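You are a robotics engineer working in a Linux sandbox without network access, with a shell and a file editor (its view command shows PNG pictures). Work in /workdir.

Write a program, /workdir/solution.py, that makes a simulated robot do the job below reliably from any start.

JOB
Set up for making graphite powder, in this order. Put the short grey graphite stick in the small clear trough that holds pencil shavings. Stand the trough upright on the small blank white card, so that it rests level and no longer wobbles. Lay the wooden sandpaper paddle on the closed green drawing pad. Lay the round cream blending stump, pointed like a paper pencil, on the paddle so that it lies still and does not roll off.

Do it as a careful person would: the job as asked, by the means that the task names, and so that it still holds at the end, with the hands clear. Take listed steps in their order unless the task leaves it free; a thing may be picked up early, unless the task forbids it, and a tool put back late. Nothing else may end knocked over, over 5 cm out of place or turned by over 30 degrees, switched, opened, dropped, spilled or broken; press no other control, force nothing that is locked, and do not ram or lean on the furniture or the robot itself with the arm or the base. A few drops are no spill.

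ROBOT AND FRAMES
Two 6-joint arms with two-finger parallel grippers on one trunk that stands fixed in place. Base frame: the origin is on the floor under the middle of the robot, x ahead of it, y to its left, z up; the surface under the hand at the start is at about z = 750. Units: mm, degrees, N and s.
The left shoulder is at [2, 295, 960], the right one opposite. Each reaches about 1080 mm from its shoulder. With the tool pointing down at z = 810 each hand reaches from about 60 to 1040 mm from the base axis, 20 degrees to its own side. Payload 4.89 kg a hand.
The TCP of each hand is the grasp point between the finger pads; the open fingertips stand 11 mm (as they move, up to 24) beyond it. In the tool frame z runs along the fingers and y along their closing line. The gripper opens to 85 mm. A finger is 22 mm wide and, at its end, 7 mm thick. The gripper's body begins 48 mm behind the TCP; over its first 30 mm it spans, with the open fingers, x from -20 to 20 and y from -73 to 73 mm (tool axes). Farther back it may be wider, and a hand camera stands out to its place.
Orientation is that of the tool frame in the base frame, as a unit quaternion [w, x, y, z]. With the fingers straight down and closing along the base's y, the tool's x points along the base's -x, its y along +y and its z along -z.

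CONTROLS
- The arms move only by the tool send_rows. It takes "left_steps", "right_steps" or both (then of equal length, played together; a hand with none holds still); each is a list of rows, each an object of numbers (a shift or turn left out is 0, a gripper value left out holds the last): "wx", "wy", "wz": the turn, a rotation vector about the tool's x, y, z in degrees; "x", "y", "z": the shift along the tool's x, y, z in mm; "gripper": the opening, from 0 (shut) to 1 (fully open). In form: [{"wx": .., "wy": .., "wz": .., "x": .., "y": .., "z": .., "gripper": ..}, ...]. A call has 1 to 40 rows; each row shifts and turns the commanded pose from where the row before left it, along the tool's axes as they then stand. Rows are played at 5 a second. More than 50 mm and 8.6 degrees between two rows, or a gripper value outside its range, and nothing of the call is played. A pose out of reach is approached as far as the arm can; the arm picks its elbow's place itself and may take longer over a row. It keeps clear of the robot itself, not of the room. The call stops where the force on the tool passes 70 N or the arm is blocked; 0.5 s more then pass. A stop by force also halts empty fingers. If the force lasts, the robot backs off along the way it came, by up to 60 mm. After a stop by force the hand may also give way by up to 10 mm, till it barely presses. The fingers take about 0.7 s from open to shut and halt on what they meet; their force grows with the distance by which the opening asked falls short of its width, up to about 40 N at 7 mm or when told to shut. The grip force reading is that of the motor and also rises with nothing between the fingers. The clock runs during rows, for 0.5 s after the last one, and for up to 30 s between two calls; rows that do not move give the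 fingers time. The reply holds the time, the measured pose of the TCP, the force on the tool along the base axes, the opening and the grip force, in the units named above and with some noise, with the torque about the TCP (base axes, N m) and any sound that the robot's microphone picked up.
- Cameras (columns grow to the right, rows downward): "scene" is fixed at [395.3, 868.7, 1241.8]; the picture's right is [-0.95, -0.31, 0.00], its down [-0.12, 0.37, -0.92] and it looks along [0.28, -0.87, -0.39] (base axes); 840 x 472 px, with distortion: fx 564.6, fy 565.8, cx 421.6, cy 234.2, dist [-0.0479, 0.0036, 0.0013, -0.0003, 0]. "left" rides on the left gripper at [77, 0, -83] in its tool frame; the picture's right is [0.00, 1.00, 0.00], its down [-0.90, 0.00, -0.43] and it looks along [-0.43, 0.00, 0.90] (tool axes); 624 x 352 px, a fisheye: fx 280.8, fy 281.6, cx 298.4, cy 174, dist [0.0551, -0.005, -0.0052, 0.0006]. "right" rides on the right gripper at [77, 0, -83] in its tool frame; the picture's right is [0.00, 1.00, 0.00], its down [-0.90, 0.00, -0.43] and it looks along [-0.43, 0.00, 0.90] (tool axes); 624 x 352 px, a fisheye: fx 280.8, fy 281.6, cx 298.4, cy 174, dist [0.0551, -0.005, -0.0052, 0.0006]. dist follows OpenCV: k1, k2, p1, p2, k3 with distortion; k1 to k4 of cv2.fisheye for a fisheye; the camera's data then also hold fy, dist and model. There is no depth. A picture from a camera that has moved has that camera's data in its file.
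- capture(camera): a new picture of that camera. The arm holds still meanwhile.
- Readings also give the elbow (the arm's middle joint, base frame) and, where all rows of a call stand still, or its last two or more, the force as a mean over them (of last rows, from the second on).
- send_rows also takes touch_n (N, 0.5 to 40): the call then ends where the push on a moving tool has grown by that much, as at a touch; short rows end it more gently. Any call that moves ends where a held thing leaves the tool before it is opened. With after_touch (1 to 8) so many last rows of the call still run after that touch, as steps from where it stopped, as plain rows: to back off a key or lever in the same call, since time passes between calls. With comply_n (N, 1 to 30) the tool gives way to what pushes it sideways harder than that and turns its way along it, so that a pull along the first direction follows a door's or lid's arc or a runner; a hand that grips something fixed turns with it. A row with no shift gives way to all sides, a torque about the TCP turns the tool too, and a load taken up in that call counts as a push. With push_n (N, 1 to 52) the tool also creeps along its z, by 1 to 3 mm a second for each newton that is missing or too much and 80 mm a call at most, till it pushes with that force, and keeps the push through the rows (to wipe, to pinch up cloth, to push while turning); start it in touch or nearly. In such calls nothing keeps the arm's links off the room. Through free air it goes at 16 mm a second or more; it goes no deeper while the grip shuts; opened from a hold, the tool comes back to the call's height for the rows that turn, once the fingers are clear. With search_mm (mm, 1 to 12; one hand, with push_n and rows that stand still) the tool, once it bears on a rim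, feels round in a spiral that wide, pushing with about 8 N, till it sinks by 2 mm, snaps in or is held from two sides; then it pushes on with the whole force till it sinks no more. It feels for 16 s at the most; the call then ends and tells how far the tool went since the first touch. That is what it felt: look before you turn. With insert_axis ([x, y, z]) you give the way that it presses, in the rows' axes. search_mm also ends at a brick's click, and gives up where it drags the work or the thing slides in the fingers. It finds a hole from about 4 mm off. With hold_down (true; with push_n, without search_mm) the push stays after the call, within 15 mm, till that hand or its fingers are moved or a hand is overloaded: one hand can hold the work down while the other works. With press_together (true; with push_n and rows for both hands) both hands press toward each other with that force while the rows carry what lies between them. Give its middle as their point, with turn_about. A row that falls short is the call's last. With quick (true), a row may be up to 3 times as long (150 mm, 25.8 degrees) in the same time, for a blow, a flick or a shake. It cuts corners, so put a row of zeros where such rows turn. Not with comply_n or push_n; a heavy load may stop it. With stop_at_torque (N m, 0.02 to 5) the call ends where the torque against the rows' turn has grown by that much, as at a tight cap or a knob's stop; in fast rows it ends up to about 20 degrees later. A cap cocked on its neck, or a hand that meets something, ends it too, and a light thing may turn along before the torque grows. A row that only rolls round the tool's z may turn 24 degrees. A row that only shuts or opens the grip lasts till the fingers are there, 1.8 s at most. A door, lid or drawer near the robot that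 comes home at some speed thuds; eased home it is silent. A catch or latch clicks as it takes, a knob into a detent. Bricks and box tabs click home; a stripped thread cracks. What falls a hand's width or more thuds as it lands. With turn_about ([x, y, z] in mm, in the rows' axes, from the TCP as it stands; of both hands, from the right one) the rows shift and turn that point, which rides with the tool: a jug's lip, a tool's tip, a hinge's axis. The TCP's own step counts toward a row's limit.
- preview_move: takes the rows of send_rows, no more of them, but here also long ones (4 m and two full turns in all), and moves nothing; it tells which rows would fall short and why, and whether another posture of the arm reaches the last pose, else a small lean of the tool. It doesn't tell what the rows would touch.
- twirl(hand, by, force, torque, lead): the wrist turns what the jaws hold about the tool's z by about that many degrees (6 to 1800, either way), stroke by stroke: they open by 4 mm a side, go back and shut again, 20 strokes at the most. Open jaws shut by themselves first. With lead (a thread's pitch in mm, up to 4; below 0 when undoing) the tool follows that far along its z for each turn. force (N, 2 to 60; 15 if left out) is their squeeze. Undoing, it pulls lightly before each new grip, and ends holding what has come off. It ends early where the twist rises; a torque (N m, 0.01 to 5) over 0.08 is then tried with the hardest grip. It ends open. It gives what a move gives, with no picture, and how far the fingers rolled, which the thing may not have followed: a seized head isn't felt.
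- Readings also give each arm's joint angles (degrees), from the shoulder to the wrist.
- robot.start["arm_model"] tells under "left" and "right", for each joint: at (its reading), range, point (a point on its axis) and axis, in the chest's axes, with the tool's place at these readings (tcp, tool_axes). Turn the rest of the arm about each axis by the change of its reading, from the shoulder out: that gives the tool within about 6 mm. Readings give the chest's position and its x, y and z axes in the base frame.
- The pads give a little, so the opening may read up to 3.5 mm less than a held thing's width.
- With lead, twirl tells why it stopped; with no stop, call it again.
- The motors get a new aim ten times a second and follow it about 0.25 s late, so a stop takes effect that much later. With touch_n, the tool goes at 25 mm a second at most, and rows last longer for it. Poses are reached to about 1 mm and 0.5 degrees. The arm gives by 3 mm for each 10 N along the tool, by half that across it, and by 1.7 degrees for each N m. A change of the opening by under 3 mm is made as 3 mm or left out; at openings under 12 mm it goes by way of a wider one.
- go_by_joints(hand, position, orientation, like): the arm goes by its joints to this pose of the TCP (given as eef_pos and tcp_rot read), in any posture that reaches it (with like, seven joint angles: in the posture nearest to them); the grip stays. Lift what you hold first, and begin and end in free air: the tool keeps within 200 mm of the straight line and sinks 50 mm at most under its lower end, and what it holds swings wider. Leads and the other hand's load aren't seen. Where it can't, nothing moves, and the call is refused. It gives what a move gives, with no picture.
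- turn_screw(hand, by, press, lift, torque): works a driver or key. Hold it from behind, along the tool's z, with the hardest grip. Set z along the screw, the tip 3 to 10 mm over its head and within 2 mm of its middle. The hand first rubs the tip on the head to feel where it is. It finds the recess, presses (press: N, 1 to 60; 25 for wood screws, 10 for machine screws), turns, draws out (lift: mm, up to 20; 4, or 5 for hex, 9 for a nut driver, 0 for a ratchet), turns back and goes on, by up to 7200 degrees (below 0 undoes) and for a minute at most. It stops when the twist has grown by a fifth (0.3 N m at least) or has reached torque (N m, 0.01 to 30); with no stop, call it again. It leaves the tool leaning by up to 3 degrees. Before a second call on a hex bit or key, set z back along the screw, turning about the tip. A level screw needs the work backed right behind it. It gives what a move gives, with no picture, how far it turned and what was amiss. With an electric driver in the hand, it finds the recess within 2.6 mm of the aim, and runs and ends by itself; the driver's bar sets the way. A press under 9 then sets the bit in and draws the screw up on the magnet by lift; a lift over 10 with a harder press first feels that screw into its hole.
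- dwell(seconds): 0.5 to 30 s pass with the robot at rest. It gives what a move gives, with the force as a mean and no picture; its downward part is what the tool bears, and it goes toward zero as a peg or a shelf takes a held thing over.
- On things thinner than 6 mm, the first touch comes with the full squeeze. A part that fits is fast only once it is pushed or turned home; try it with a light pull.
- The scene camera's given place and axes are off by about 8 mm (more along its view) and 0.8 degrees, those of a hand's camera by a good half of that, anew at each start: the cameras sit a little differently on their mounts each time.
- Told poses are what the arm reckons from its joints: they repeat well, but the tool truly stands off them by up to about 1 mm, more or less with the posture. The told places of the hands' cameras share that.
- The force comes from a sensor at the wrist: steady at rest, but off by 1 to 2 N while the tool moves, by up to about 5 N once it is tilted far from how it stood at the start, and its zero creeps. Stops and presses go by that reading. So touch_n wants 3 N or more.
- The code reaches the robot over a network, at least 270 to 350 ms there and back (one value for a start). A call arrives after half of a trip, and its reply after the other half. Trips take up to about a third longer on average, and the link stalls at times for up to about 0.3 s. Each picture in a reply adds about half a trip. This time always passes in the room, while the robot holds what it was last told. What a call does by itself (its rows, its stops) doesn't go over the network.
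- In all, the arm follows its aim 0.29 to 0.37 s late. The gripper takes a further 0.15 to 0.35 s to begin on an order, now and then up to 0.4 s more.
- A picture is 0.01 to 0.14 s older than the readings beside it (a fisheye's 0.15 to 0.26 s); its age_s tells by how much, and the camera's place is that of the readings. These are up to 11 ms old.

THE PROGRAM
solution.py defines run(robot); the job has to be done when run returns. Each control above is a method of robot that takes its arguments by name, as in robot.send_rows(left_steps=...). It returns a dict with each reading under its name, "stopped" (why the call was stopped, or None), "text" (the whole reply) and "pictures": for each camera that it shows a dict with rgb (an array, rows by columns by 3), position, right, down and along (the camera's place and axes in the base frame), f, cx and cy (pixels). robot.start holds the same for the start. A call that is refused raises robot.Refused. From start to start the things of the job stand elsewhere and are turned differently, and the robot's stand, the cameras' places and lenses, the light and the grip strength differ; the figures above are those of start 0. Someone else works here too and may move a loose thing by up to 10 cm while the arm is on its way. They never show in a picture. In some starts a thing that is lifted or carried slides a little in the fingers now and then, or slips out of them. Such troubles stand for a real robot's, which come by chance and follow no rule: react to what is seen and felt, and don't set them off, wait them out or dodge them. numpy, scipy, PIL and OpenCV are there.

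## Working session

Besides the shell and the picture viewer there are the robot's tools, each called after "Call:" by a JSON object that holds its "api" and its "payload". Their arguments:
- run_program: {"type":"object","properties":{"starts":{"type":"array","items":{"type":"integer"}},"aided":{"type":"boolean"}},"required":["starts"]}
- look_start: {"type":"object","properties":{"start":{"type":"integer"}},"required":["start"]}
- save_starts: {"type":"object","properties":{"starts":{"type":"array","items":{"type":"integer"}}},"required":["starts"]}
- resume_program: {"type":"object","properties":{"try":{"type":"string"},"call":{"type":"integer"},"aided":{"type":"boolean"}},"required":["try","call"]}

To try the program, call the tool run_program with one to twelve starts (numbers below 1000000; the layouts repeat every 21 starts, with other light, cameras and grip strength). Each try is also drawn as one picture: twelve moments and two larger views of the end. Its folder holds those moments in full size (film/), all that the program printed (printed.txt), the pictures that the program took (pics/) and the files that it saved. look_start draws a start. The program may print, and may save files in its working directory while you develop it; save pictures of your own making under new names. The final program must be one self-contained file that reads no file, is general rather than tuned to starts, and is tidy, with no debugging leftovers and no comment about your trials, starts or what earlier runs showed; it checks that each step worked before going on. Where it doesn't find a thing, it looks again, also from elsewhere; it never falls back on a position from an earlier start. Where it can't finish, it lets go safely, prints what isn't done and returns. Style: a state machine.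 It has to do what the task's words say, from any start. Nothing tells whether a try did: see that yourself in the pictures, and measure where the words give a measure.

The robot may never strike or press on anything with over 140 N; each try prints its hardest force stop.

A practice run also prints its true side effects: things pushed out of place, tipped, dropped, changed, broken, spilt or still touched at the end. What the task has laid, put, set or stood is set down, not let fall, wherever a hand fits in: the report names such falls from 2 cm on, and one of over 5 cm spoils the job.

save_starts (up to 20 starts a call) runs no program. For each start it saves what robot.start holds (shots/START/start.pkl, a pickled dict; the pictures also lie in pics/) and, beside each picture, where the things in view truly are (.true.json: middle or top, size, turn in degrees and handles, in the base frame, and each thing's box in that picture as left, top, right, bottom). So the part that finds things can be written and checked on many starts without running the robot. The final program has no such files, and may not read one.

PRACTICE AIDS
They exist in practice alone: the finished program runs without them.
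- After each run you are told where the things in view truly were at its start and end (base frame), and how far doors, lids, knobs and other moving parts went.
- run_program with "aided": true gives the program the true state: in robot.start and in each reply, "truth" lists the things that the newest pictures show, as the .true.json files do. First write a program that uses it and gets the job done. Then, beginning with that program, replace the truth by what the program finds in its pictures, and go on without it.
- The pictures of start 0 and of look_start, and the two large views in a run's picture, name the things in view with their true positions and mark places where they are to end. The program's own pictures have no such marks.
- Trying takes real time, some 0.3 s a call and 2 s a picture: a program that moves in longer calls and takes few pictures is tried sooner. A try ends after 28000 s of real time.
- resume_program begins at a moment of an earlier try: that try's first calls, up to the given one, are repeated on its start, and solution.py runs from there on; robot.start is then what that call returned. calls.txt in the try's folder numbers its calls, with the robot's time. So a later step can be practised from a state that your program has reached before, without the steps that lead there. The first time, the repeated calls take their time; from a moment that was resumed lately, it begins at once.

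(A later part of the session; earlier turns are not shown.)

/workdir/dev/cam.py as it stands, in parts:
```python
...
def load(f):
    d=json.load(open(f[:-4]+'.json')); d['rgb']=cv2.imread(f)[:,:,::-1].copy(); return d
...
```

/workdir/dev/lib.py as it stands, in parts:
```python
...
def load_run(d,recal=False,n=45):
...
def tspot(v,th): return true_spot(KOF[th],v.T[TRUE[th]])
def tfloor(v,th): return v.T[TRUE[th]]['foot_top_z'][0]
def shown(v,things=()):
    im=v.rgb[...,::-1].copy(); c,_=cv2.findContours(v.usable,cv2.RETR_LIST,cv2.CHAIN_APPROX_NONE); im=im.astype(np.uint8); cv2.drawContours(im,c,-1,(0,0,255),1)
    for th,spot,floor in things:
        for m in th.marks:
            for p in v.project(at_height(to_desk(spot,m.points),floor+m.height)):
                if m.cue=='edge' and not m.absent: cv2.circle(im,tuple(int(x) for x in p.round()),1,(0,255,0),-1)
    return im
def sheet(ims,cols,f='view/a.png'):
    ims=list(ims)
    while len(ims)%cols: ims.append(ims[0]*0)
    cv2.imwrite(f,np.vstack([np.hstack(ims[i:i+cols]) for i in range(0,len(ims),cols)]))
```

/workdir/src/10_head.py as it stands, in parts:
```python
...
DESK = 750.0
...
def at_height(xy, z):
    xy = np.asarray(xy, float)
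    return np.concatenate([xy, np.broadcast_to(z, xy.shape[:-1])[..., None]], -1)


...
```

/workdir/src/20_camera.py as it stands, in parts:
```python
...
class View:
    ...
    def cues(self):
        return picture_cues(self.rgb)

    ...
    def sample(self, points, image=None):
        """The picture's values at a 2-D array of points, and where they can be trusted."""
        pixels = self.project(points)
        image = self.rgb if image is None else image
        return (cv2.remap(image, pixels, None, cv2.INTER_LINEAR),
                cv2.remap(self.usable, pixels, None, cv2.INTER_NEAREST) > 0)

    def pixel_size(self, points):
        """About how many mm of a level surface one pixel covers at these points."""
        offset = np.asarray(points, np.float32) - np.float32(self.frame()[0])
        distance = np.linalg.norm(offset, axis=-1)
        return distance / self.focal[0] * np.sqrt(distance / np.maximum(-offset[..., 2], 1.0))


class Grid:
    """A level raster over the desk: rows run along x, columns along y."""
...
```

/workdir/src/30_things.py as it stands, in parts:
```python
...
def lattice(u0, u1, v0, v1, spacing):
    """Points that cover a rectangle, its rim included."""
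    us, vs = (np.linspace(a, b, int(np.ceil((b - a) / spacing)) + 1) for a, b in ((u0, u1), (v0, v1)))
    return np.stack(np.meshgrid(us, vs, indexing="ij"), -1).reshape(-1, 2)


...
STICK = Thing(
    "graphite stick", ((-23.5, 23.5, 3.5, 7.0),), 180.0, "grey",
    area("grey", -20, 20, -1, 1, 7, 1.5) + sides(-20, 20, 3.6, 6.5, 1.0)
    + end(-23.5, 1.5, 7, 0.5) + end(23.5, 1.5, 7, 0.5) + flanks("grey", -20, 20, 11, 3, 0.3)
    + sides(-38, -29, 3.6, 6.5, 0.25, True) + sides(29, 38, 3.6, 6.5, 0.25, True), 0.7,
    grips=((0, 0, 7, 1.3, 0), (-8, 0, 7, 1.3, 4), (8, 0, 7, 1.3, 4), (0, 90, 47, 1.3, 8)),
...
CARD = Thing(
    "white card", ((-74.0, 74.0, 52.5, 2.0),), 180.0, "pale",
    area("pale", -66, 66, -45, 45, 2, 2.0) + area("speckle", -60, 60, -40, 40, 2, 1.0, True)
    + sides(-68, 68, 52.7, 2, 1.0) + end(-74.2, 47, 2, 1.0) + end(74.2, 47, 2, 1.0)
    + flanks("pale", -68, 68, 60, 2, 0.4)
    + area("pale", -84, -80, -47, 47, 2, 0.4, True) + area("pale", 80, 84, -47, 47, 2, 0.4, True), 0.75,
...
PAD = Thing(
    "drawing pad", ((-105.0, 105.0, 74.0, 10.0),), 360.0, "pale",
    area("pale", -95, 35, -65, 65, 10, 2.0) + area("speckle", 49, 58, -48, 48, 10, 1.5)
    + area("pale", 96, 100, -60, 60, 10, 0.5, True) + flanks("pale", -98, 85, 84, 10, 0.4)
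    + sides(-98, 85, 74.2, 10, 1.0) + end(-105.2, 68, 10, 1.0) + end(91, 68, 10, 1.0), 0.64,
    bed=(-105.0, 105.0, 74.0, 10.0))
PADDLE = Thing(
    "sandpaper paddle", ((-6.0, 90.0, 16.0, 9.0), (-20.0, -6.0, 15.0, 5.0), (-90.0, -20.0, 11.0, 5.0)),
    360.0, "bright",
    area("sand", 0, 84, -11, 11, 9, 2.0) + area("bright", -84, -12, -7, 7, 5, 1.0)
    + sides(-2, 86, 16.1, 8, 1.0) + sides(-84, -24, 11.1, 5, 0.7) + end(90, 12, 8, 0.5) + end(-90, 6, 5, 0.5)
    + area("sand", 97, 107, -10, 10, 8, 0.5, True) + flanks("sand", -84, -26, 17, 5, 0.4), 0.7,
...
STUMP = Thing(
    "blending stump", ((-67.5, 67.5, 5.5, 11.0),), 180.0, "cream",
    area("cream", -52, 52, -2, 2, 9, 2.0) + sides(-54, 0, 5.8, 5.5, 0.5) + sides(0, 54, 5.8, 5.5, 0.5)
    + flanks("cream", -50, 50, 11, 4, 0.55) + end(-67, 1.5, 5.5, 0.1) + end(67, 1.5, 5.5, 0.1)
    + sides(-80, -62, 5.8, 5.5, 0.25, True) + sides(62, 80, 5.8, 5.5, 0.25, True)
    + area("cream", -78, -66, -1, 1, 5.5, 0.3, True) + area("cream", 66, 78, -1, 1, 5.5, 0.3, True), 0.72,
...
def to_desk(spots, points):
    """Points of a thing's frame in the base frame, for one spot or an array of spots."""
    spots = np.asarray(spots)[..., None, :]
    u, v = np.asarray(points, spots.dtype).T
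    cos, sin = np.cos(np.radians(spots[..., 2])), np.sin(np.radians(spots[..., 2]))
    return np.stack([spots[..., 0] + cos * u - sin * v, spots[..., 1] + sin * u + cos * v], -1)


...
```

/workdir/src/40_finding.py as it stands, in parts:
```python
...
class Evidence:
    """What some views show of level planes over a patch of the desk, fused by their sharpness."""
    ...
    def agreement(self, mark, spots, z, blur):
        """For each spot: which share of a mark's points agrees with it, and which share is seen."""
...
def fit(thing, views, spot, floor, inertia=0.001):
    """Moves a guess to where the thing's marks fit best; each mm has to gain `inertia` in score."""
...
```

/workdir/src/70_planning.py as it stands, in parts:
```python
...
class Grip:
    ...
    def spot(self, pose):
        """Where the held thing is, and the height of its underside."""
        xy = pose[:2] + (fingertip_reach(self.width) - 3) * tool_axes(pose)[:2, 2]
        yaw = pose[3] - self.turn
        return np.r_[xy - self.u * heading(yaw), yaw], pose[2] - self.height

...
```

Call:
{"api": "run_program", "payload": {"starts": [86,87,88,89], "aided": true}}

```text
start 86: the program ran to its end; ended at 610 s after 239 calls; force stops 0; side effects: none; picture: runs/038_start86/film.png
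truly, at the start (base frame, mm): graphite stick middle [485.0, -297.0, 753.0], turned -159.0 degrees; shavings tray middle [485.0, -398.0, 769.0], turned -47.0 degrees; small mount board middle [583.0, 80.0, 751.0], turned -87.0 degrees; sandpaper lead pointer middle [720.0, -372.0, 754.0], turned 112.0 degrees; drawing pad middle [519.0, 313.0, 755.0], turned 158.0 degrees; blending stump middle [999.0, 329.0, 755.0], turned 44.0 degrees; sharpener crank middle [675.0, -677.0, 830.0], turned to 90.0 degrees (shut 0.0, open 360.0); shading study middle [880.0, -445.0, 751.0], turned -2.0 degrees; drawing pencil middle [857.0, 120.0, 754.0], turned 71.0 degrees; drawing pencil middle [848.0, 4.0, 753.0], turned -1.0 degrees
truly, at the end (base frame, mm): graphite stick middle [585.0, 83.0, 760.0], turned 137.0 degrees; shavings tray middle [582.0, 74.0, 771.0], turned -12.0 degrees; small mount board middle [583.0, 80.0, 751.0], turned -87.0 degrees; sandpaper lead pointer middle [525.0, 319.0, 764.0], turned 36.0 degrees; drawing pad middle [519.0, 313.0, 755.0], turned 158.0 degrees; blending stump middle [550.0, 339.0, 774.0], turned 38.0 degrees; sharpener crank middle [675.0, -677.0, 830.0], turned to 90.0 degrees (shut 0.0, open 360.0)
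truly, parts that move: sharpener crank turns from 0 (shut) to 360 (open) degrees: 90 at the start, 90 to 90 on the way, 90 at the end; left desk drawer slides from 0 (shut) to 330 (open) mm: 0 at the start, 0 to 0 on the way, 0 at the end; right desk drawer slides from 0 (shut) to 330 (open) mm: 0 at the start, 0 to 0 on the way, 0 at the end; lamp switch turns from -9 (shut) to 9 (open) degrees: 9 at the start, 9 to 9 on the way, 9 at the end; eraser button slides from 0 (shut) to 2 (open) mm: -0 at the start, -0 to -0 on the way, -0 at the end; eraser nib turns from 0 (shut) to 360 (open) degrees: -0 at the start, -0 to -0 on the way, -0 at the end; spray button slides from 0 (shut) to 6 (open) mm: -0 at the start, -0 to -0 on the way, -0 at the end
FAULT beside graphite stick 45
FAULT beside blending stump 24
Done: stick in the trough, trough on the card, paddle on the pad, stump on the paddle.
states 86 {'choose_step': 9, 'plan': 13, 'approach': 10, 'grasp': 9, 'lift': 8, 'aim': 6, 'carry': 7, 'recover': 3, 'search_near': 4, 'inspect': 3, 'set_down': 5, 'verify': 5} pics 57

start 87: the program ran to its end; ended at 204 s after 83 calls; force stops 0; side effects: none; picture: runs/038_start87/film.png
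truly, at the start (base frame, mm): graphite stick middle [697.0, -519.0, 753.0], turned -74.0 degrees; shavings tray middle [520.0, -409.0, 769.0], turned -114.0 degrees; small mount board middle [545.0, -30.0, 751.0], turned -158.0 degrees; sandpaper lead pointer middle [788.0, -302.0, 754.0], turned 25.0 degrees; drawing pad middle [556.0, 185.0, 755.0], turned -17.0 degrees; blending stump middle [900.0, 365.0, 755.0], turned -86.0 degrees; sharpener crank middle [675.0, -676.0, 830.0], turned to 90.0 degrees (shut 0.0, open 360.0); shading study middle [880.0, -445.0, 751.0], turned -2.0 degrees; battery eraser middle [834.0, -194.0, 759.0], turned -6.0 degrees; block eraser middle [800.0, -125.0, 756.0], turned 10.0 degrees; eraser nib middle [895.0, -201.0, 759.0], turned to -0.0 degrees (shut 0.0, open 360.0)
truly, at the end (base frame, mm): graphite stick middle [546.0, -375.0, 753.0], turned -114.0 degrees; shavings tray middle [520.0, -409.0, 769.0], turned -114.0 degrees; small mount board middle [545.0, -30.0, 751.0], turned -158.0 degrees; sandpaper lead pointer middle [788.0, -302.0, 754.0], turned 25.0 degrees; drawing pad middle [556.0, 185.0, 755.0], turned -17.0 degrees; blending stump middle [900.0, 365.0, 755.0], turned -86.0 degrees; battery eraser middle [834.0, -194.0, 759.0], turned -6.0 degrees; shading study middle [880.0, -445.0, 751.0], turned -2.0 degrees; eraser button middle [854.0, -196.0, 769.0], slid to -0.0 (shut 0.0, open 2.0); block eraser middle [800.0, -125.0, 756.0], turned 10.0 degrees; eraser nib middle [895.0, -201.0, 759.0], turned to -0.0 degrees (shut 0.0, open 360.0)
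truly, parts that move: sharpener crank turns from 0 (shut) to 360 (open) degrees: 90 at the start, 90 to 90 on the way, 90 at the end; eraser nib turns from 0 (shut) to 360 (open) degrees: -0 at the start, -0 to -0 on the way, -0 at the end; lamp switch turns from -9 (shut) to 9 (open) degrees: 9 at the start, 9 to 9 on the way, 9 at the end; left desk drawer slides from 0 (shut) to 330 (open) mm: 0 at the start, 0 to 0 on the way, 0 at the end; right desk drawer slides from 0 (shut) to 330 (open) mm: 0 at the start, 0 to 0 on the way, 0 at the end; eraser button slides from 0 (shut) to 2 (open) mm: -0 at the start, -0 to -0 on the way, -0 at the end; spray button slides from 0 (shut) to 6 (open) mm: -0 at the start, -0 to -0 on the way, -0 at the end
FAULT beside graphite stick 42
Stopped: no hand can take the graphite stick where it lies.
Not done: the graphite stick is not seen in the shavings trough.
Not done: the shavings trough is not seen on the white card.
Not done: the sandpaper paddle is not seen on the drawing pad.
Not done: the blending stump is not seen on the sandpaper paddle.
states 23 {'plan': 5, 'inspect': 2, 'recover': 1, 'search_near': 1} pics 27

start 88: the program ran to its end; ended at 521 s after 194 calls; force stops 0; side effects: none; picture: runs/038_start88/film.png
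truly, at the start (base frame, mm): graphite stick middle [351.0, -207.0, 753.0], turned -111.0 degrees; shavings tray middle [276.0, -37.0, 769.0], turned 86.0 degrees; small mount board middle [440.0, -69.0, 751.0], turned 49.0 degrees; sandpaper lead pointer middle [800.0, -149.0, 754.0], turned 79.0 degrees; drawing pad middle [409.0, 136.0, 755.0], turned -80.0 degrees; blending stump middle [906.0, 256.0, 755.0], turned 97.0 degrees; drawing pencil middle [657.0, 170.0, 754.0], turned 71.0 degrees; sketch sheet middle [675.0, 208.0, 750.0], its own corners [[526.0, 312.0, 750.0], [527.0, 102.0, 750.0], [824.0, 103.0, 750.0], [823.0, 313.0, 750.0]], 100% lying open; yellow artificial flower bunch middle [744.0, 70.0, 782.0], turned -90.0 degrees; blue artificial flower bunch middle [747.0, 58.0, 784.0], turned -90.0 degrees; red artificial flower bunch middle [761.0, 76.0, 783.0], turned -90.0 degrees; pink artificial flower bunch middle [771.0, 65.0, 784.0], turned -90.0 degrees; paper slip middle [722.0, 95.0, 750.0], its own corners [[750.0, 101.0, 750.0], [693.0, 100.0, 750.0], [693.0, 90.0, 750.0], [750.0, 90.0, 750.0]], 100% lying open; drawing pencil middle [648.0, 54.0, 753.0], turned -1.0 degrees; drawing pencil middle [653.0, 46.0, 753.0], turned -1.0 degrees; small wicker basket middle [759.0, 63.0, 796.0], turned -90.0 degrees
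truly, at the end (base frame, mm): graphite stick middle [433.0, -74.0, 760.0], turned -87.0 degrees; shavings tray middle [443.0, -68.0, 771.0], turned 125.0 degrees; small mount board middle [440.0, -69.0, 751.0], turned 49.0 degrees; sandpaper lead pointer middle [397.0, 136.0, 764.0], turned -18.0 degrees; drawing pad middle [409.0, 136.0, 755.0], turned -80.0 degrees; blending stump middle [424.0, 125.0, 774.0], turned 163.0 degrees; sharpener crank middle [475.0, -627.0, 830.0], turned to 90.0 degrees (shut 0.0, open 360.0); left desk drawer middle [450.0, 570.0, 654.0], slid to 0.0 (shut 0.0, open 330.0); blending brush middle [680.0, 500.0, 754.0], turned 0.0 degrees; ruler middle [670.0, 760.0, 751.0], turned -2.0 degrees
truly, parts that move: lamp arm turns from 0 (shut) to -70 (open) degrees: -0 at the start, -0 to -0 on the way, -0 at the end; lamp switch turns from -9 (shut) to 9 (open) degrees: 9 at the start, 9 to 9 on the way, 9 at the end; lamp head turns from 0 (shut) to 45 (open) degrees: -0 at the start, -0 to -0 on the way, -0 at the end; eraser button slides from 0 (shut) to 2 (open) mm: -0 at the start, -0 to -0 on the way, -0 at the end; right desk drawer slides from 0 (shut) to 330 (open) mm: 0 at the start, 0 to 0 on the way, 0 at the end; eraser nib turns from 0 (shut) to 360 (open) degrees: -0 at the start, -0 to -0 on the way, -0 at the end; sharpener crank turns from 0 (shut) to 360 (open) degrees: 90 at the start, 90 to 90 on the way, 90 at the end; spray button slides from 0 (shut) to 6 (open) mm: -0 at the start, -0 to -0 on the way, -0 at the end
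FAULT beside blending stump 23
Done: stick in the trough, trough on the card, paddle on the pad, stump on the paddle.
states 69 {'choose_step': 8, 'plan': 9, 'approach': 6, 'grasp': 6, 'lift': 6, 'aim': 6, 'put_back': 1, 'carry': 6, 'set_down': 5, 'verify': 5, 'search_near': 3, 'recover': 1, 'inspect': 2, 'draw_out': 1} pics 46

start 89: the program ran to its end; ended at 613 s after 247 calls; force stops 0; side effects: none; picture: runs/038_start89/film.png
truly, at the start (base frame, mm): graphite stick middle [608.0, -322.0, 753.0], turned 136.0 degrees; shavings tray middle [419.0, -196.0, 769.0], turned -15.0 degrees; small mount board middle [490.0, -40.0, 751.0], turned 28.0 degrees; sandpaper lead pointer middle [679.0, -413.0, 754.0], turned -80.0 degrees; drawing pad middle [543.0, 235.0, 755.0], turned -66.0 degrees; blending stump middle [723.0, 508.0, 755.0], turned -19.0 degrees; drawing pencil middle [807.0, 120.0, 754.0], turned 71.0 degrees; sketch sheet middle [825.0, 158.0, 750.0], its own corners [[676.0, 263.0, 750.0], [677.0, 53.0, 750.0], [974.0, 53.0, 750.0], [973.0, 263.0, 750.0]], 100% lying open; drawing pencil middle [798.0, 4.0, 753.0], turned -1.0 degrees; drawing pencil middle [803.0, -4.0, 753.0], turned -1.0 degrees; drawing pencil middle [805.0, -11.0, 753.0], turned -1.0 degrees; sharpener crank middle [625.0, -676.0, 830.0], turned to 90.0 degrees (shut 0.0, open 360.0)
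truly, at the end (base frame, mm): graphite stick middle [501.0, 3.0, 760.0], turned 150.0 degrees; shavings tray middle [494.0, -3.0, 771.0], turned -46.0 degrees; small mount board middle [499.0, 0.0, 751.0], turned 28.0 degrees; sandpaper lead pointer middle [537.0, 233.0, 764.0], turned -126.0 degrees; drawing pad middle [543.0, 235.0, 755.0], turned -66.0 degrees; blending stump middle [522.0, 211.0, 774.0], turned 53.0 degrees; sharpener crank middle [625.0, -676.0, 830.0], turned to 90.0 degrees (shut 0.0, open 360.0)
truly, parts that move: sharpener crank turns from 0 (shut) to 360 (open) degrees: 90 at the start, 90 to 90 on the way, 90 at the end; lamp switch turns from -9 (shut) to 9 (open) degrees: 9 at the start, 9 to 9 on the way, 9 at the end; lamp head turns from 0 (shut) to 45 (open) degrees: -0 at the start, -0 to -0 on the way, -0 at the end; eraser button slides from 0 (shut) to 2 (open) mm: -0 at the start, -0 to -0 on the way, -0 at the end; eraser nib turns from 0 (shut) to 360 (open) degrees: -0 at the start, -0 to -0 on the way, -0 at the end; spray button slides from 0 (shut) to 6 (open) mm: -0 at the start, -0 to -0 on the way, -0 at the end
FAULT beside graphite stick 42
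FAULT beside blending stump 27
Done: stick in the trough, trough on the card, paddle on the pad, stump on the paddle.
states 89 {'choose_step': 9, 'plan': 13, 'approach': 9, 'grasp': 9, 'lift': 8, 'aim': 9, 'carry': 7, 'recover': 3, 'search_near': 4, 'inspect': 3, 'set_down': 5, 'verify': 5, 'draw_out': 1} pics 57
```

```bash
cd /workdir && N=48 python dev/odd.py runs/038_start86 runs/038_start88 runs/038_start89 | cut -c1-135
```

```text
== runs/038_start86
carry graphite stick t 82.5 pic 18
 grip right 13.0 dt 1.3 at [ 524.5 -423.5 816.3] -> 12.9 0.1 err [ 1.2 -0.2 0.4 0.3 -0.1 0. ] F [0.9, -0.3, 1.6] 
 FAULT beside graphite stick 45.5
recover graphite stick t 92.5 pic 18
 grip right 24.9 dt 1.8 at [ 524.5 -423.5 816.3] -> 25.0 0.1 err [ 1.2 -0.2 0.4 0.3 -0.1 0. ] F [0.8, -0.4, 1.4] 
search_near graphite stick t 99.1 pic 18
 see graphite stick 1 s0.84 m0.14 v1.00 [ 525.1 -423.2 40.7] err [ 0. 0.2 -0.3]
plan graphite stick t 104.4 pic 19
inspect graphite stick t 104.4 pic 19
 see graphite stick 3 s0.84 m0.14 v1.00 [ 525.1 -423.2 40.7] err [ 0. 0.2 -0.3]
lift graphite stick t 145.0 pic 23
verify graphite stick t 164.7 pic 23
plan blending stump t 312.8 pic 32
inspect blending stump t 312.8 pic 32
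 see blending stump 4 s0.69 m-0.03 v1.00 [998.5 329.2 43.8] err [-0.2 0.5 -0.2]
approach blending stump t 361.9 pic 36
 grip left 31.0 dt 4.6 at [942.3 337.1 860.9] -> 31.6 0.0 err [ 0.5 -1.6 0.9 -0.4 -0. 0.1] F [0.4, -0.5, -0.2] 
 see blending stump 1 NONE 
search_near blending stump t 371.1 pic 37
 see blending stump 1 NONE 
 see blending stump 2 NONE 
 see blending stump 3 s0.74 m0.02 v1.00 [998.5 329.2 43.8] err [-0.2 0.5 -0.2]
carry blending stump t 420.0 pic 42
 grip left 17.0 dt 1.3 at [528.4 354.4 799.5] -> 17.2 0.0 err [ 0.6 0.1 0.1 -0.4 0.2 -0. ] F [0.1, -1.0, -0.5] 
 FAULT beside blending stump 24.4
recover blending stump t 430.2 pic 42
 grip left 29.2 dt 1.5 at [528.4 354.4 799.5] -> 29.2 0.0 err [ 0.6 0.1 0.1 -0.4 0.2 -0. ] F [-0.2, -0.9, -0.3] 
search_near blending stump t 436.9 pic 42
 see blending stump 1 s0.77 m0.05 v1.00 [533.8 358.8 33.8] err [ 0.3 0.7 -3.2]
plan blending stump t 442.1 pic 43
 plan left u -38 open 31 cost 33.0 36.3 [495.6 336.9 791.4 33.8 16. -8. ] [512.8 311.7 800.4 37.8 16. 0. ] 
inspect blending stump t 442.1 pic 43
 see blending stump 4 s0.76 m0.04 v1.00 [534.2 358.2 35.3] err [ 0.2 0. -1.7]
approach blending stump t 473.0 pic 47
 grip left 31.0 dt 6.6 at [526.2 364.9 859.8] -> 31.2 0.0 err [ 0.4 0.1 -0.2 -0.2 0.1 0. ] F [0.5, -0.6, 0.3] 
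 see blending stump 1 s0.77 m0.05 v0.99 [532.3 356.5 33.7] err [-2.3 -0.2 -3.3]
lift blending stump t 495.5 pic 48
 move left SHORT [494.3 334.4 811.4 33.7 16. -8. ] top 811.4 err [-0.7 0.6 -9.6 -0.2 0.1 -0.1] the held thing left the t
recover blending stump t 496.7 pic 48
 grip left 14.7 dt 1.2 at [493.7 335. 802.1] -> 14.4 0.0 err [ 0.1 0. 0.3 -0. 0. 0. ] F [-0.1, 0.0, -1.0] 
search_near blending stump t 502.9 pic 48
 see blending stump 1 s0.82 m0.10 v1.00 [536.3 359.1 33. ] err [2.2 1.1 0. ]
grasp blending stump t 516.5 pic 50
 grip left 7.0 dt 1.7 at [494.3 336.1 796.2] -> 0.0 6.3 err [-0.5 0.7 3.7 0.2 0.1 -0.3] F [-3.6, 0.1, 13.7] 
 grip left 31.0 dt 2.3 at [494.3 336.2 796.1] -> 30.8 0.1 err [-0.5 0.8 3.6 0.2 0.2 -0.2] F [0.0, -0.1, -0.3] 
== runs/038_start88
aim graphite stick t 82.5 pic 17
put_back graphite stick t 82.5 pic 17
verify graphite stick t 94.9 pic 17
search_near graphite stick t 94.9 pic 17
 see shavings trough 1 s0.69 m0.16 v1.00 [264.7 -37. 176.7] err [1.3 0.7 0.7]
approach blending stump t 262.9 pic 27
 grip left 31.0 dt 1.9 at [ 359.1 599.4 1001.2] -> 30.8 0.1 err [-0.9 -0.6 1.2 0. -0. 0. ] F [0.1, -0.1, 0.7] 
 see blending stump 1 s0.89 m0.17 v1.00 [906.7 252.6 97.3] err [-3.5 -0.3 0.3]
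carry blending stump t 304.2 pic 29
 grip left 17.0 dt 1.5 at [419.4 101.4 798.5] -> 16.7 0.2 err [-0.6 -1.2 1.3 0.2 0.2 -0.1] F [0.1, -0.4, 0.7] 
 FAULT beside blending stump 22.9
recover blending stump t 314.1 pic 29
 grip left 28.7 dt 1.6 at [419.4 101.4 798.5] -> 28.9 0.0 err [-0.6 -1.2 1.3 0.2 0.2 -0.1] F [0.0, -0.8, 0.7] 
search_near blending stump t 320.9 pic 29
 see blending stump 1 s0.79 m0.07 v1.00 [ 420.8 100.4 -198.5] err [-5.1 0. -0.5]
plan blending stump t 325.0 pic 30
 plan left u 38 open 31 cost 33.0 35.8 [378.3 111.5 791.9 -18.5 16. 8. ] [385.6 138.3 800.9 -18.5 16. 0. ] 
inspect blending stump t 325.0 pic 30
 see blending stump 4 s0.78 m0.06 v1.00 [ 422.3 99.9 -198.8] err [-6.6 0. -0.8]
plan blending stump t 357.6 pic 34
draw_out blending stump t 357.6 pic 34
 grip left 0.0 dt 11.6 at [417.5 109.4 861.9] -> 0.0 31.1 err [-0.2 -0.5 1.9 0.1 -0.2 0.1] F [-0.2, -1.0, 0.1] 
search_near blending stump t 388.1 pic 34
 see blending stump 1 s0.85 m0.13 v0.99 [440.4 93.7 161.5] err [-4.9 0.9 -0.5]
plan blending stump t 392.7 pic 35
 plan left u -38 open 31 cost 33.0 35.8 [481. 76.9 791.4 -18.5 -16. 8. ] [468.9 110.4 800.4 -18.5 -16. 0. ] 
inspect blending stump t 392.7 pic 35
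 see blending stump 4 s0.82 m0.10 v1.00 [ 440.5 94. -198.8] err [-4.9 0.5 -0.8]
approach blending stump t 424.8 pic 39
 grip left 31.0 dt 5.7 at [436.9 102.2 862.2] -> 31.2 0.1 err [-0.2 -0.9 2.2 -0.1 0.1 0.1] F [0.1, 0.1, 0.3] 
 see blending stump 1 s0.86 m0.14 v0.99 [ 439. 94.2 -198.5] err [-3.4 0.8 -0.5]
verify blending stump t 466.3 pic 41
 see sandpaper paddle 1 s0.70 m0.15 v0.52 [397.1 134.9 -18. ] err [ 0.4 -1. 0. ]
 see blending stump 1 s0.82 m0.10 v1.00 [ 429.3 122.4 -197.3] err [-5.8 0.9 -0.3]
review blending stump t 470.3 pic 42
 see white card 1 s0.82 m0.14 v0.80 [439.7 -69. 49.4] err [-0.1 0.2 0.4]
 see shavings trough 1 s0.76 m0.26 v0.89 [ 433.3 -74.8 -144.9] err [ 1.8 -0. 0.1]
 see graphite stick 1 s0.98 m0.21 v1.00 [ 432.7 -74.3 -175.1] err [-0.3 -0.3 1.9]
 see drawing pad 1 s0.78 m0.22 v0.74 [409.7 134.9 9.9] err [ 0.5 -1.2 -0.1]
 see sandpaper paddle 1 s0.74 m0.14 v0.67 [397. 135.1 -18. ] err [ 0.3 -0.9 0. ]
 see blending stump 1 s0.84 m0.12 v1.00 [ 431.5 121.6 -197.3] err [-8.2 1.1 -0.3]
watch blending stump t 502.7 pic 44
 see blending stump 1 s0.85 m0.13 v1.00 [ 431.5 121.6 -197.3] err [-8.2 1.1 -0.3]
 see blending stump 1 s0.84 m0.12 v1.00 [ 431.5 121.6 -197.3] err [-8.2 1.1 -0.3]
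== runs/038_start89
carry graphite stick t 80.0 pic 18
 grip right 13.0 dt 1.6 at [ 462.3 -197.5 816. ] -> 12.7 0.1 err [ 0.2 -0.5 0. -0.1 0.2 0. ] F [0.3, 0.3, 0.1] 
 FAULT beside graphite stick 42.4
recover graphite stick t 89.7 pic 18
 grip right 24.7 dt 1.7 at [ 462.3 -197.5 816. ] -> 24.8 0.1 err [ 0.2 -0.5 0. -0.1 0.2 0. ] F [0.3, 0.3, 0.0] 
search_near graphite stick t 96.0 pic 18
 see graphite stick 1 s0.87 m0.17 v1.00 [ 461.4 -196.8 73.9] err [ 0. -0.6 -0.1]
plan graphite stick t 101.1 pic 19
inspect graphite stick t 101.1 pic 19
 see graphite stick 3 s0.85 m0.15 v1.00 [ 462.1 -197. 73.9] err [ 0. 0.1 -0.1]
grasp graphite stick t 131.1 pic 23
 grip right 43.0 dt 2.6 at [ 460.5 -195. 778.7] -> 42.8 0.1 err [0. 0. 0. 0. 0. 0.] F [0.0, 0.5, -0.7] STOP the held thing left th
 grip right 67.0 dt 1.6 at [ 460.5 -195. 778.7] -> 67.2 0.2 err [ 0. 0. 0. 0. -0.1 -0. ] F [0.0, 0.2, -0.6] 
lift graphite stick t 165.0 pic 24
verify graphite stick t 182.0 pic 24
aim graphite stick t 201.3 pic 25
 see shavings trough 1 s0.73 m0.20 v1.00 [ 421.8 -172.2 86.1] err [ 0.9 -0.1 0.1]
aim shavings trough t 250.7 pic 29
 see white card 1 s0.80 m0.17 v0.71 [497.7 0.1 28.6] err [-1.1 0.7 0.6]
aim sandpaper paddle t 300.6 pic 33
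 move right SHORT [624.1 175. 802.8 54.2 0. 0. ] top 802.8 err [ -41.2 -386.1 -10. 52.4 -0.2 0.1] the held thing left the t
recover sandpaper paddle t 304.4 pic 33
 grip right 39.2 dt 1.5 at [ 582.7 -210.8 792.8] -> 39.3 0.0 err [-0.2 0.3 0. -0. 0.2 -0. ] F [-0.2, -0.2, 0.0] 
search_near sandpaper paddle t 311.1 pic 33
 see sandpaper paddle 1 s0.87 m0.17 v1.00 [ 576.2 -235.5 294.7] err [-1.2 -1.4 -0.3]
aim sandpaper paddle t 340.2 pic 35
 see drawing pad 1 NONE 
 see drawing pad 2 s0.64 m0.02 v0.80 [541.8 234.9 24.2] err [-1.1 0.4 0.2]
carry blending stump t 409.3 pic 40
 grip left 17.0 dt 1.5 at [539.7 193.1 793.7] -> 16.8 0.1 err [ 0.1 1.1 -2.5 -0.1 0.3 0.3] F [0.9, 0.5, 1.0] 
 FAULT beside blending stump 26.6
recover blending stump t 419.4 pic 40
 grip left 28.8 dt 1.6 at [539.7 193.1 793.7] -> 28.9 0.2 err [ 0.1 1.1 -2.5 -0.1 0.3 0.3] F [1.0, 0.4, 0.5] 
search_near blending stump t 426.2 pic 40
 see blending stump 1 s0.84 m0.12 v1.00 [ 538.8 191.7 -125.3] err [-3.9 -0.1 -0.3]
plan blending stump t 432.3 pic 41
 plan left u -38 open 31 cost 33.0 35.8 [ 566.6 225.8 791.9 -125.3 16. -8. ] [ 543.2 243.3 800.9 -125.3 16. 0. ] 
inspect blending stump t 432.3 pic 41
 see blending stump 4 s0.83 m0.11 v1.00 [ 537.5 190.5 -125.3] err [-5.7 0.3 -0.3]
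plan blending stump t 464.8 pic 45
draw_out blending stump t 464.8 pic 45
 grip left 0.0 dt 11.1 at [533.6 200.5 857.2] -> 0.0 33.2 err [ 0.4 0.6 -2.8 -0. 0.4 -0. ] F [-0.2, 0.0, 0.7] 
search_near blending stump t 492.6 pic 45
 see blending stump 1 s0.84 m0.12 v1.00 [ 522.5 168.1 -125.3] err [-4.6 -0.3 0.7]
plan blending stump t 498.7 pic 46
 plan left u 38 open 31 cost 24.2 27.1 [ 495.2 126.9 788.6 -125.3 -32. -4. ] [ 489.3 167.1 797.6 -125.3 -32. 0. ] 
inspect blending stump t 498.7 pic 46
 see blending stump 4 s0.84 m0.12 v1.00 [ 524. 171.4 -126. ] err [-1.1 0.5 -0. ]
```

```bash
cd /workdir && export OMP_NUM_THREADS=1 && grep "see blending" runs/038_start86/out.txt | head -9 && cat > /tmp/v.py <<'EOF'
exec(open('/workdir/dev/lib.py').read())
views,m=load_run('runs/038_start86',n=60)
ims=[]
for i in (32,36,38):
    v=views[i]; s=tspot(v,STUMP)
    ims+= [shown(v), cv2.cvtColor(v.cues['cream'],cv2.COLOR_GRAY2BGR)]
    r=fit(STUMP,[v],s,DESK); print(i,r)
    ev=Evidence([v],Grid(s[0]-110,s[0]+110,s[1]-110,s[1]+110,0.8))
    print([ (mk.cue,mk.absent,np.round(np.ravel(ev.agreement(mk,r.spot[None],DESK+mk.height,1.0)),2).tolist()) for mk in STUMP.marks])
sheet(ims,2)
EOF
python /tmp/v.py | sed 's/\([0-9]\.[0-9][0-9]\)[0-9]*/\1/g'
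```

```text
    see blending stump 16 s0.79 m0.07 v1.00 [999.7 328.   43.8] err [-0.2 -1.2 -0.2]
    see blending stump 4 s0.69 m-0.03 v1.00 [998.5 329.2  43.8] err [-0.2  0.5 -0.2]
    see blending stump 1 NONE  
    see blending stump 1 NONE  
    see blending stump 2 NONE  
    see blending stump 3 s0.74 m0.02 v1.00 [998.5 329.2  43.8] err [-0.2  0.5 -0.2]
    see blending stump 1 s0.88 m0.17 v1.00 [998.  329.7  43.8] err [-0.2  1.2 -0.2]
    see blending stump 1 s0.77 m0.05 v1.00 [533.8 358.8  33.8] err [ 0.3  0.7 -3.2]
    see blending stump 4 s0.76 m0.04 v1.00 [534.2 358.2  35.3] err [ 0.2  0.  -1.7]
32 Sighting(spot=array([992.92, 332.6 ,  45.06]), floor=750.0, score=np.float64(0.63), margin=np.float64(-0.08), seen=np.float64(1.00))
[('cream', False, [0.40, 1.0]), ('edge', False, [0.42, 1.0]), ('edge', False, [0.69, 1.0]), ('edge', False, [0.55, 1.0]), ('edge', False, [0.64, 1.0]), ('cream', True, [0.81, 1.0]), ('cream', True, [1.0, 1.0]), ('edge', False, [0.15, 1.0]), ('edge', False, [0.0, 1.0]), ('edge', True, [1.0, 1.0]), ('edge', True, [1.0, 1.0]), ('edge', True, [1.0, 1.0]), ('edge', True, [0.9, 1.0]), ('cream', True, [1.0, 1.0]), ('cream', True, [1.0, 1.0])]
36 Sighting(spot=array([997.53, 329.95,  44.32]), floor=750.0, score=np.float64(0.58), margin=np.float64(-0.13), seen=np.float64(0.99))
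[('cream', False, [0.15, 1.0]), ('edge', False, [0.78, 1.0]), ('edge', False, [0.87, 1.0]), ('edge', False, [0.71, 1.0]), ('edge', False, [0.89, 1.0]), ('cream', True, [1.0, 1.0]), ('cream', True, [1.0, 1.0]), ('edge', False, [0.52, 1.0]), ('edge', False, [0.0, 1.0]), ('edge', True, [0.79, 0.92]), ('edge', True, [0.88, 0.92]), ('edge', True, [0.67, 1.0]), ('edge', True, [0.9, 1.0]), ('cream', True, [0.93, 0.99]), ('cream', True, [0.93, 1.0])]
38 Sighting(spot=array([997.66, 329.38,  44.32]), floor=750.0, score=np.float64(0.56), margin=np.float64(-0.15), seen=np.float64(0.86))
[('cream', False, [0.14, 0.97]), ('edge', False, [0.73, 1.0]), ('edge', False, [0.89, 1.0]), ('edge', False, [0.59, 0.93]), ('edge', False, [0.88, 1.0]), ('cream', True, [1.0, 1.0]), ('cream', True, [1.0, 1.0]), ('edge', False, [0.5, 1.0]), ('edge', False, [0.0, 0.0]), ('edge', True, [1.0, 1.0]), ('edge', True, [0.97, 1.0]), ('edge', True, [0.0, 0.0]), ('edge', True, [0.22, 0.22]), ('cream', True, [0.95, 1.0]), ('cream', True, [0.0, 0.0])]
```

View /workdir/view/a.png

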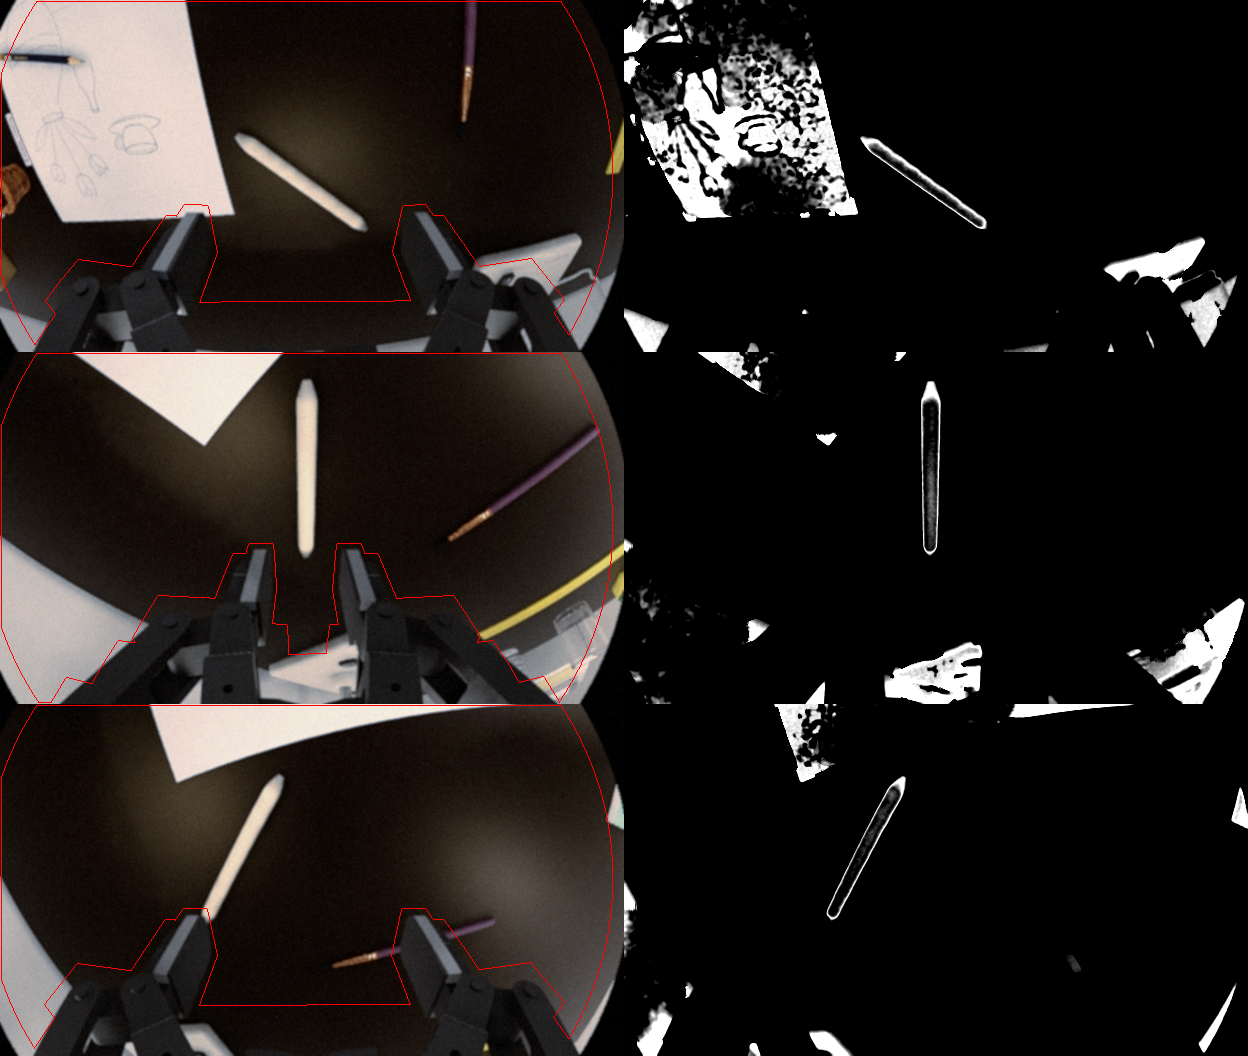

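```bash
cd /workdir && export OMP_NUM_THREADS=1 && ls shots | wc -l && ls dev && ls runs/*/log.pkl | wc -l && ls runs/*/log.pkl | sed 's/.*start//;s/\/.*//' | sort -n | uniq | tr '\n' ' '
```

```text
21
all.txt
base.py
cal.py
cam.py
close.py
close2.py
colours.py
debug.py
ed.py
fault.py
fault2.py
gt.pkl
gt.py
lib.py
list.py
mont.py
mounts.pkl
odd.py
place.py
runs.txt
shapes.py
t_aim.py
t_beside.py
t_both.py
t_cal2.py
t_close.py
t_clutter.py
t_desk.py
t_empty.py
t_false.py
t_find.py
t_g.py
t_gs.py
t_look.py
t_low.py
t_map.py
t_map2.py
t_maps.py
t_marks.py
t_mem.py
t_plan.py
t_route.py
t_s.py
t_survey.py
t_wb.py
t_white.py
top.py
116
0 1 2 3 4 5 6 7 8 9 10 11 12 13 14 15 17 18 19 20 21 22 23 24 25 26 27 28 29 30 31 32 33 34 35 36 37 38 39 40 41 42 43 44 45 46 47 48 49 50 51 52 53 54 55 56 57 58 59 60 61 62 63 64 65 66 67 68 69 70 71 72 73 74 75 76 77 78 79 80 81 82 83 84 85 86 87 88 89 
```

```bash
cd /workdir && export OMP_NUM_THREADS=1 && cat dev/t_close.py dev/t_survey.py dev/t_false.py; python - <<'EOF'
import glob,re
best={}
for f in sorted(glob.glob('runs/*/log.pkl')):
    best[int(re.search(r'start(\d+)',f).group(1))]=f[:-8]
open('dev/all.txt','w').write('\n'.join(best[k] for k in sorted(best))+'\n')
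EOF
cat > dev/t_warm.py <<'EOF'
exec(open('/workdir/dev/lib.py').read())
from multiprocessing import Pool
P={'stump':(STUMP,lattice(-40,40,0,0,8),9),'card':(CARD,lattice(-66,66,-45,45,15),2),'pad':(PAD,lattice(-90,30,-60,60,20),10),'stick':(STICK,lattice(-16,16,0,0,4),7),'sand':(PADDLE,lattice(10,80,-11,11,22),9),'handle':(PADDLE,lattice(-80,-45,-5,5,10),5)}
def one(d):
    try: views,m=load_run(d,recal=os.path.exists(d+'/mounts.pkl'),n=60)
    except Exception as e: return d,None
    out=[]
    for i,v in enumerate(views):
        now={t['name'] for t in v.log['truth'] or []}
        for k,(th,pts,h) in P.items():
            if TRUE[th] not in now: continue
            fl=tfloor(v,th)
            if fl>771 or (v.tag=='aim' and v.thing is th): continue
            p=at_height(to_desk(tspot(v,th),pts),fl+h)[None]; rgb,seen=v.sample(p)
            if seen.mean()<0.7 or v.pixel_size(p).mean()>1.6: continue
            c=np.median(rgb[seen],0); out.append((k,i,v.tag,fl-DESK,*c))
    return d,out
if __name__=='__main__':
    R=dict(Pool(2).map(one,open('dev/all.txt').read().split())); pickle.dump(R,open('/tmp/warm.pkl','wb'))
    print([d for d in R if not R[d]])
EOF
time python dev/t_warm.py
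```

```text
"""quality of the true things in close views; usage: t_close.py RUNS"""
import sys,collections; sys.path.insert(0,'dev')
from lib import *
from multiprocessing import Pool
def one(d):
    views,m=load_run(d,recal=True); out=[]; tg=dict(STEPS); rev=0
    for i,v in list(enumerate(views))[16:]:
        if v.tag=='approach': ths=[v.thing]
        elif v.tag=='aim': ths=[tg[v.thing]]
        elif v.tag=='verify': ths=[v.thing,tg[v.thing]]
        elif v.tag=='review' and rev<5: ths=[t for t in THINGS if np.linalg.norm(tspot(v,t)[:2]-v.pose[:2])<70]; rev+=1
        else: continue
        for th in ths:
            s,fl=tspot(v,th),tfloor(v,th)
            if v.tag=='approach' and np.linalg.norm(s[:2]-v.pose[:2])>45: continue
            hid=[b for o in STACKING[STACKING.index(th)+1:] if TRUE[o] in v.T and th.bed and (o is not v.thing or v.tag!='aim') and inside(th.bed,to_thing(s,tspot(v,o)[:2]))>0 for b in o.corners(tspot(v,o),tfloor(v,o))]
            if v.tag=='aim': hid+=v.thing.corners(*v.grip.spot(v.pose))
            look=STICK_IN_SHAVINGS if th is STICK and fl>DESK+2.5 else th
            f=fit(look,[v.without(hid)],s+(1,1,.5),fl,0.003); out.append((KOF[th]+('*' if look is not th else ''),v.tag,f.margin+look.least_quality,d.split('/')[-1]+':%d'%i,np.abs(spot_err(th,f.spot,s))))
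    return out
if __name__=='__main__':
    rows=collections.defaultdict(list)
    for o in Pool(2).map(one,sys.argv[1:],1):
        for r in o: rows[r[:2]].append(r[2:])
    for k,v in sorted(rows.items()):
        q=np.array([x[0] for x in v]); e=np.array([x[2] for x in v]); w=sorted(v,key=lambda x:x[0])
        print('%-7s %-8s n%3d q min %.2f %.2f p20 %.2f med %.2f | err max %s | %s %s'%(*k,len(v),w[0][0],w[1][0],np.percentile(q,20),np.median(q),e.max(0).round(1),w[0][1],w[1][1]))
import sys; sys.path.insert(0,'dev')
from lib import *
M=pickle.load(open('dev/mounts.pkl','rb'))
for s in map(int,sys.argv[1:]):
    views,mounts,T=load_log(f'runs/005_start{s}/log.pkl')
    for h in HANDS: mounts[h][:]=M[s][h]
    for v in views: v.mask_hand(2)
    sv=[v for v in views if v.tag in('survey','start')]
    ev=Evidence(sv,Grid(*WORK_AREA,1.5))
    for k,th in KEY.items():
        t0=time.time(); tr=true_spot(k,T[NAMES[k]])
        seen=ev.layer('pale',756.,0)[...,1]
        gs=guesses(th,ev,DESK,lambda xy:seen[tuple(ev.grid.cell(xy).astype(int).T)]>0,4); t1=time.time()
        fs=[fit(th,sv,g,DESK) for g in gs]
        print(s,k,'%.1f+%.1fs'%(t1-t0,time.time()-t1),' | '.join('%.2f/%.1f %s'%(f.score,f.seen,spot_err(th,f.spot,tr).round(1) if np.linalg.norm(f.spot[:2]-tr[:2])<30 else f.spot.round()) for f in fs))
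import sys; sys.path.insert(0,'dev')
from lib import *
def crop(views,th,spot,floor,label,size=170):
    X=at_height(spot[:2],floor)
    v=min(views,key=lambda v:v.pixel_size(X)+9*(not v.sample(X[None,None])[1][0,0]))
    g=Grid(spot[0]-th.length*.8,spot[0]+th.length*.8,spot[1]-th.length*.8,spot[1]+th.length*.8,th.length*1.6/size)
    im=cv2.resize(v.sample(at_height(g.xy,floor+5))[0][...,::-1].astype(np.uint8),(size,size))
    b=th.solids[0]; c=g.cell(to_desk(spot,[(b[0],-b[2]),(b[1],-b[2]),(b[1],b[2]),(b[0],b[2])]))
    for p in c: cv2.circle(im,tuple(int(x) for x in p[::-1]),1,(0,0,255),-1)
    cv2.putText(im,label,(2,12),0,.45,(0,255,0)); return im
if __name__=='__main__':
  ims={th:[] for th in (STICK,STUMP,CARD,PADDLE)}
  for d in sys.argv[1:]:
    views,m=load_run(d); views=views[:16]; sc=Scene(views)
    old=Scene.best_sighting
    def bs(self,th,vs,c,known=None):
        ss=sorted([fit(th,vs,s,self.floor_under(th,s)) for s in c],key=lambda s:-s.score); tr=tspot(views[15],th)
        bad=[s for s in ss if np.linalg.norm(s.spot[:2]-tr[:2])>25]
        if th in ims:
            for s in bad[:3 if th is STICK else 2 if th is STUMP else 1]: ims[th].append(crop(vs,th,s.spot,DESK,'%.2f %d,%d'%(s.score,*s.spot[:2])))
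        return ss[0]
    Scene.best_sighting=bs
    sc.find_anywhere(THINGS,views,lambda xy: np.minimum(np.hypot(xy[...,0]-60,xy[...,1]-420),np.hypot(xy[...,0]-60,xy[...,1]+420))<1080); Scene.best_sighting=old
  sheet(sum(ims.values(),[]),9)
[]
real	0m21.048s
user	0m33.649s
sys	0m4.872s
```

```bash
cd /workdir && cat > /tmp/w.py <<'EOF'
import pickle,numpy as np,collections
R=pickle.load(open('/tmp/warm.pkl','rb')); np.set_printoptions(precision=2,suppress=True,linewidth=200)
rows=collections.defaultdict(list)
for d,o in R.items():
    g=collections.defaultdict(list)
    for k,i,tag,fl,r,gg,b in o:
        g[k+('^' if fl>2.5 and k in('stump','stick','sand','handle') else '')+('-s' if i<16 else '-c')].append((r,gg,b))
    for k,c in g.items():
        c=np.array(c); most=c.max(1)+4
        rows[k].append((int(d.split('start')[1]),np.median((c[:,0]-c[:,2])/most),np.median(c.min(1)),np.median((c[:,1]-c[:,2])/most),np.median(c[:,0])))
for k,v in sorted(rows.items()):
    v=np.array(v); o=np.argsort(v[:,1]); o2=np.argsort(v[:,2])
    print('%-10s n%3d warmth'%(k,len(v)),np.percentile(v[:,1],[0,5,50,90,97,100]),'top',v[o[-3:],0].astype(int),'| least',np.percentile(v[:,2],[0,3,10,50,100]).round(),v[o2[:2],0].astype(int),'| g-b',np.percentile(v[:,3],[0,5,50,100]))
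EOF
python /tmp/w.py
```

```text
card-c     n 86 warmth [-0.06 -0.04 -0.    0.01  0.02  0.04] top [63 20  0] | least [208. 215. 227. 249. 254.] [65 23] | g-b [-0.03 -0.01  0.    0.03]
card-s     n 86 warmth [-0.07 -0.04 -0.01  0.01  0.03  0.09] top [83 19 86] | least [206. 220. 228. 246. 255.] [89 64] | g-b [-0.03 -0.01 -0.    0.06]
handle-c   n 83 warmth [0.07 0.1  0.25 0.33 0.35 0.37] top [22 85 25] | least [125. 127. 136. 162. 234.] [43 85] | g-b [0.08 0.1  0.18 0.24]
handle-s   n 82 warmth [0.1  0.15 0.26 0.32 0.37 0.38] top [50 85 22] | least [118. 125. 131. 171. 226.] [43 85] | g-b [0.09 0.13 0.19 0.25]
handle^-c  n 85 warmth [0.   0.06 0.21 0.29 0.31 0.32] top [20 49 50] | least [146. 148. 162. 192. 238.] [13 62] | g-b [0.03 0.07 0.16 0.22]
pad-c      n 87 warmth [-0.2  -0.16 -0.1  -0.04 -0.01  0.09] top [19 30 86] | least [143. 164. 171. 209. 254.] [87  7] | g-b [-0.02 -0.01  0.01  0.08]
pad-s      n 83 warmth [-0.19 -0.16 -0.1  -0.01  0.    0.07] top [19 45 86] | least [173. 176. 190. 216. 255.] [44 20] | g-b [-0.03 -0.01  0.    0.07]
sand-c     n 86 warmth [0.2  0.28 0.38 0.44 0.48 0.52] top [67 25 42] | least [ 65.  86. 100. 127. 193.] [42 20] | g-b [0.18 0.25 0.28 0.34]
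sand-s     n 62 warmth [0.25 0.29 0.37 0.41 0.47 0.49] top [67 88 25] | least [ 94.  98. 109. 139. 177.] [88 25] | g-b [0.23 0.24 0.27 0.33]
sand^-c    n 85 warmth [0.14 0.26 0.36 0.41 0.44 0.46] top [49 20 44] | least [ 88.  99. 112. 136. 192.] [44 62] | g-b [0.13 0.23 0.27 0.33]
stick-c    n 87 warmth [-0.28 -0.19 -0.13 -0.07 -0.06 -0.04] top [43 50 25] | least [ 36.  56.  66.  95. 191.] [ 0 42] | g-b [-0.19 -0.13 -0.09 -0.03]
stick-s    n 89 warmth [-0.21 -0.19 -0.13 -0.08 -0.06 -0.05] top [45 22 71] | least [ 54.  63.  78. 106. 152.] [29 42] | g-b [-0.13 -0.12 -0.08 -0.04]
stick^-c   n 85 warmth [-0.26 -0.18 -0.12 -0.07 -0.05 -0.03] top [43 86 45] | least [ 59.  66.  74. 102. 152.] [62 31] | g-b [-0.16 -0.12 -0.07 -0.02]
stump-c    n 88 warmth [-0.05 -0.03  0.02  0.07  0.09  0.18] top [74 25 86] | least [175. 187. 194. 231. 255.] [25 20] | g-b [-0.02 -0.01  0.02  0.09]
stump-s    n 74 warmth [-0.06 -0.03  0.01  0.06  0.07  0.08] top [74 25 11] | least [202. 209. 214. 242. 254.] [25 87] | g-b [-0.02 -0.01  0.01  0.06]
stump^-c   n 85 warmth [-0.05 -0.04 -0.01  0.02  0.04  0.1 ] top [19 44 86] | least [219. 221. 226. 249. 255.] [86  2] | g-b [-0.02 -0.01 -0.    0.08]
```

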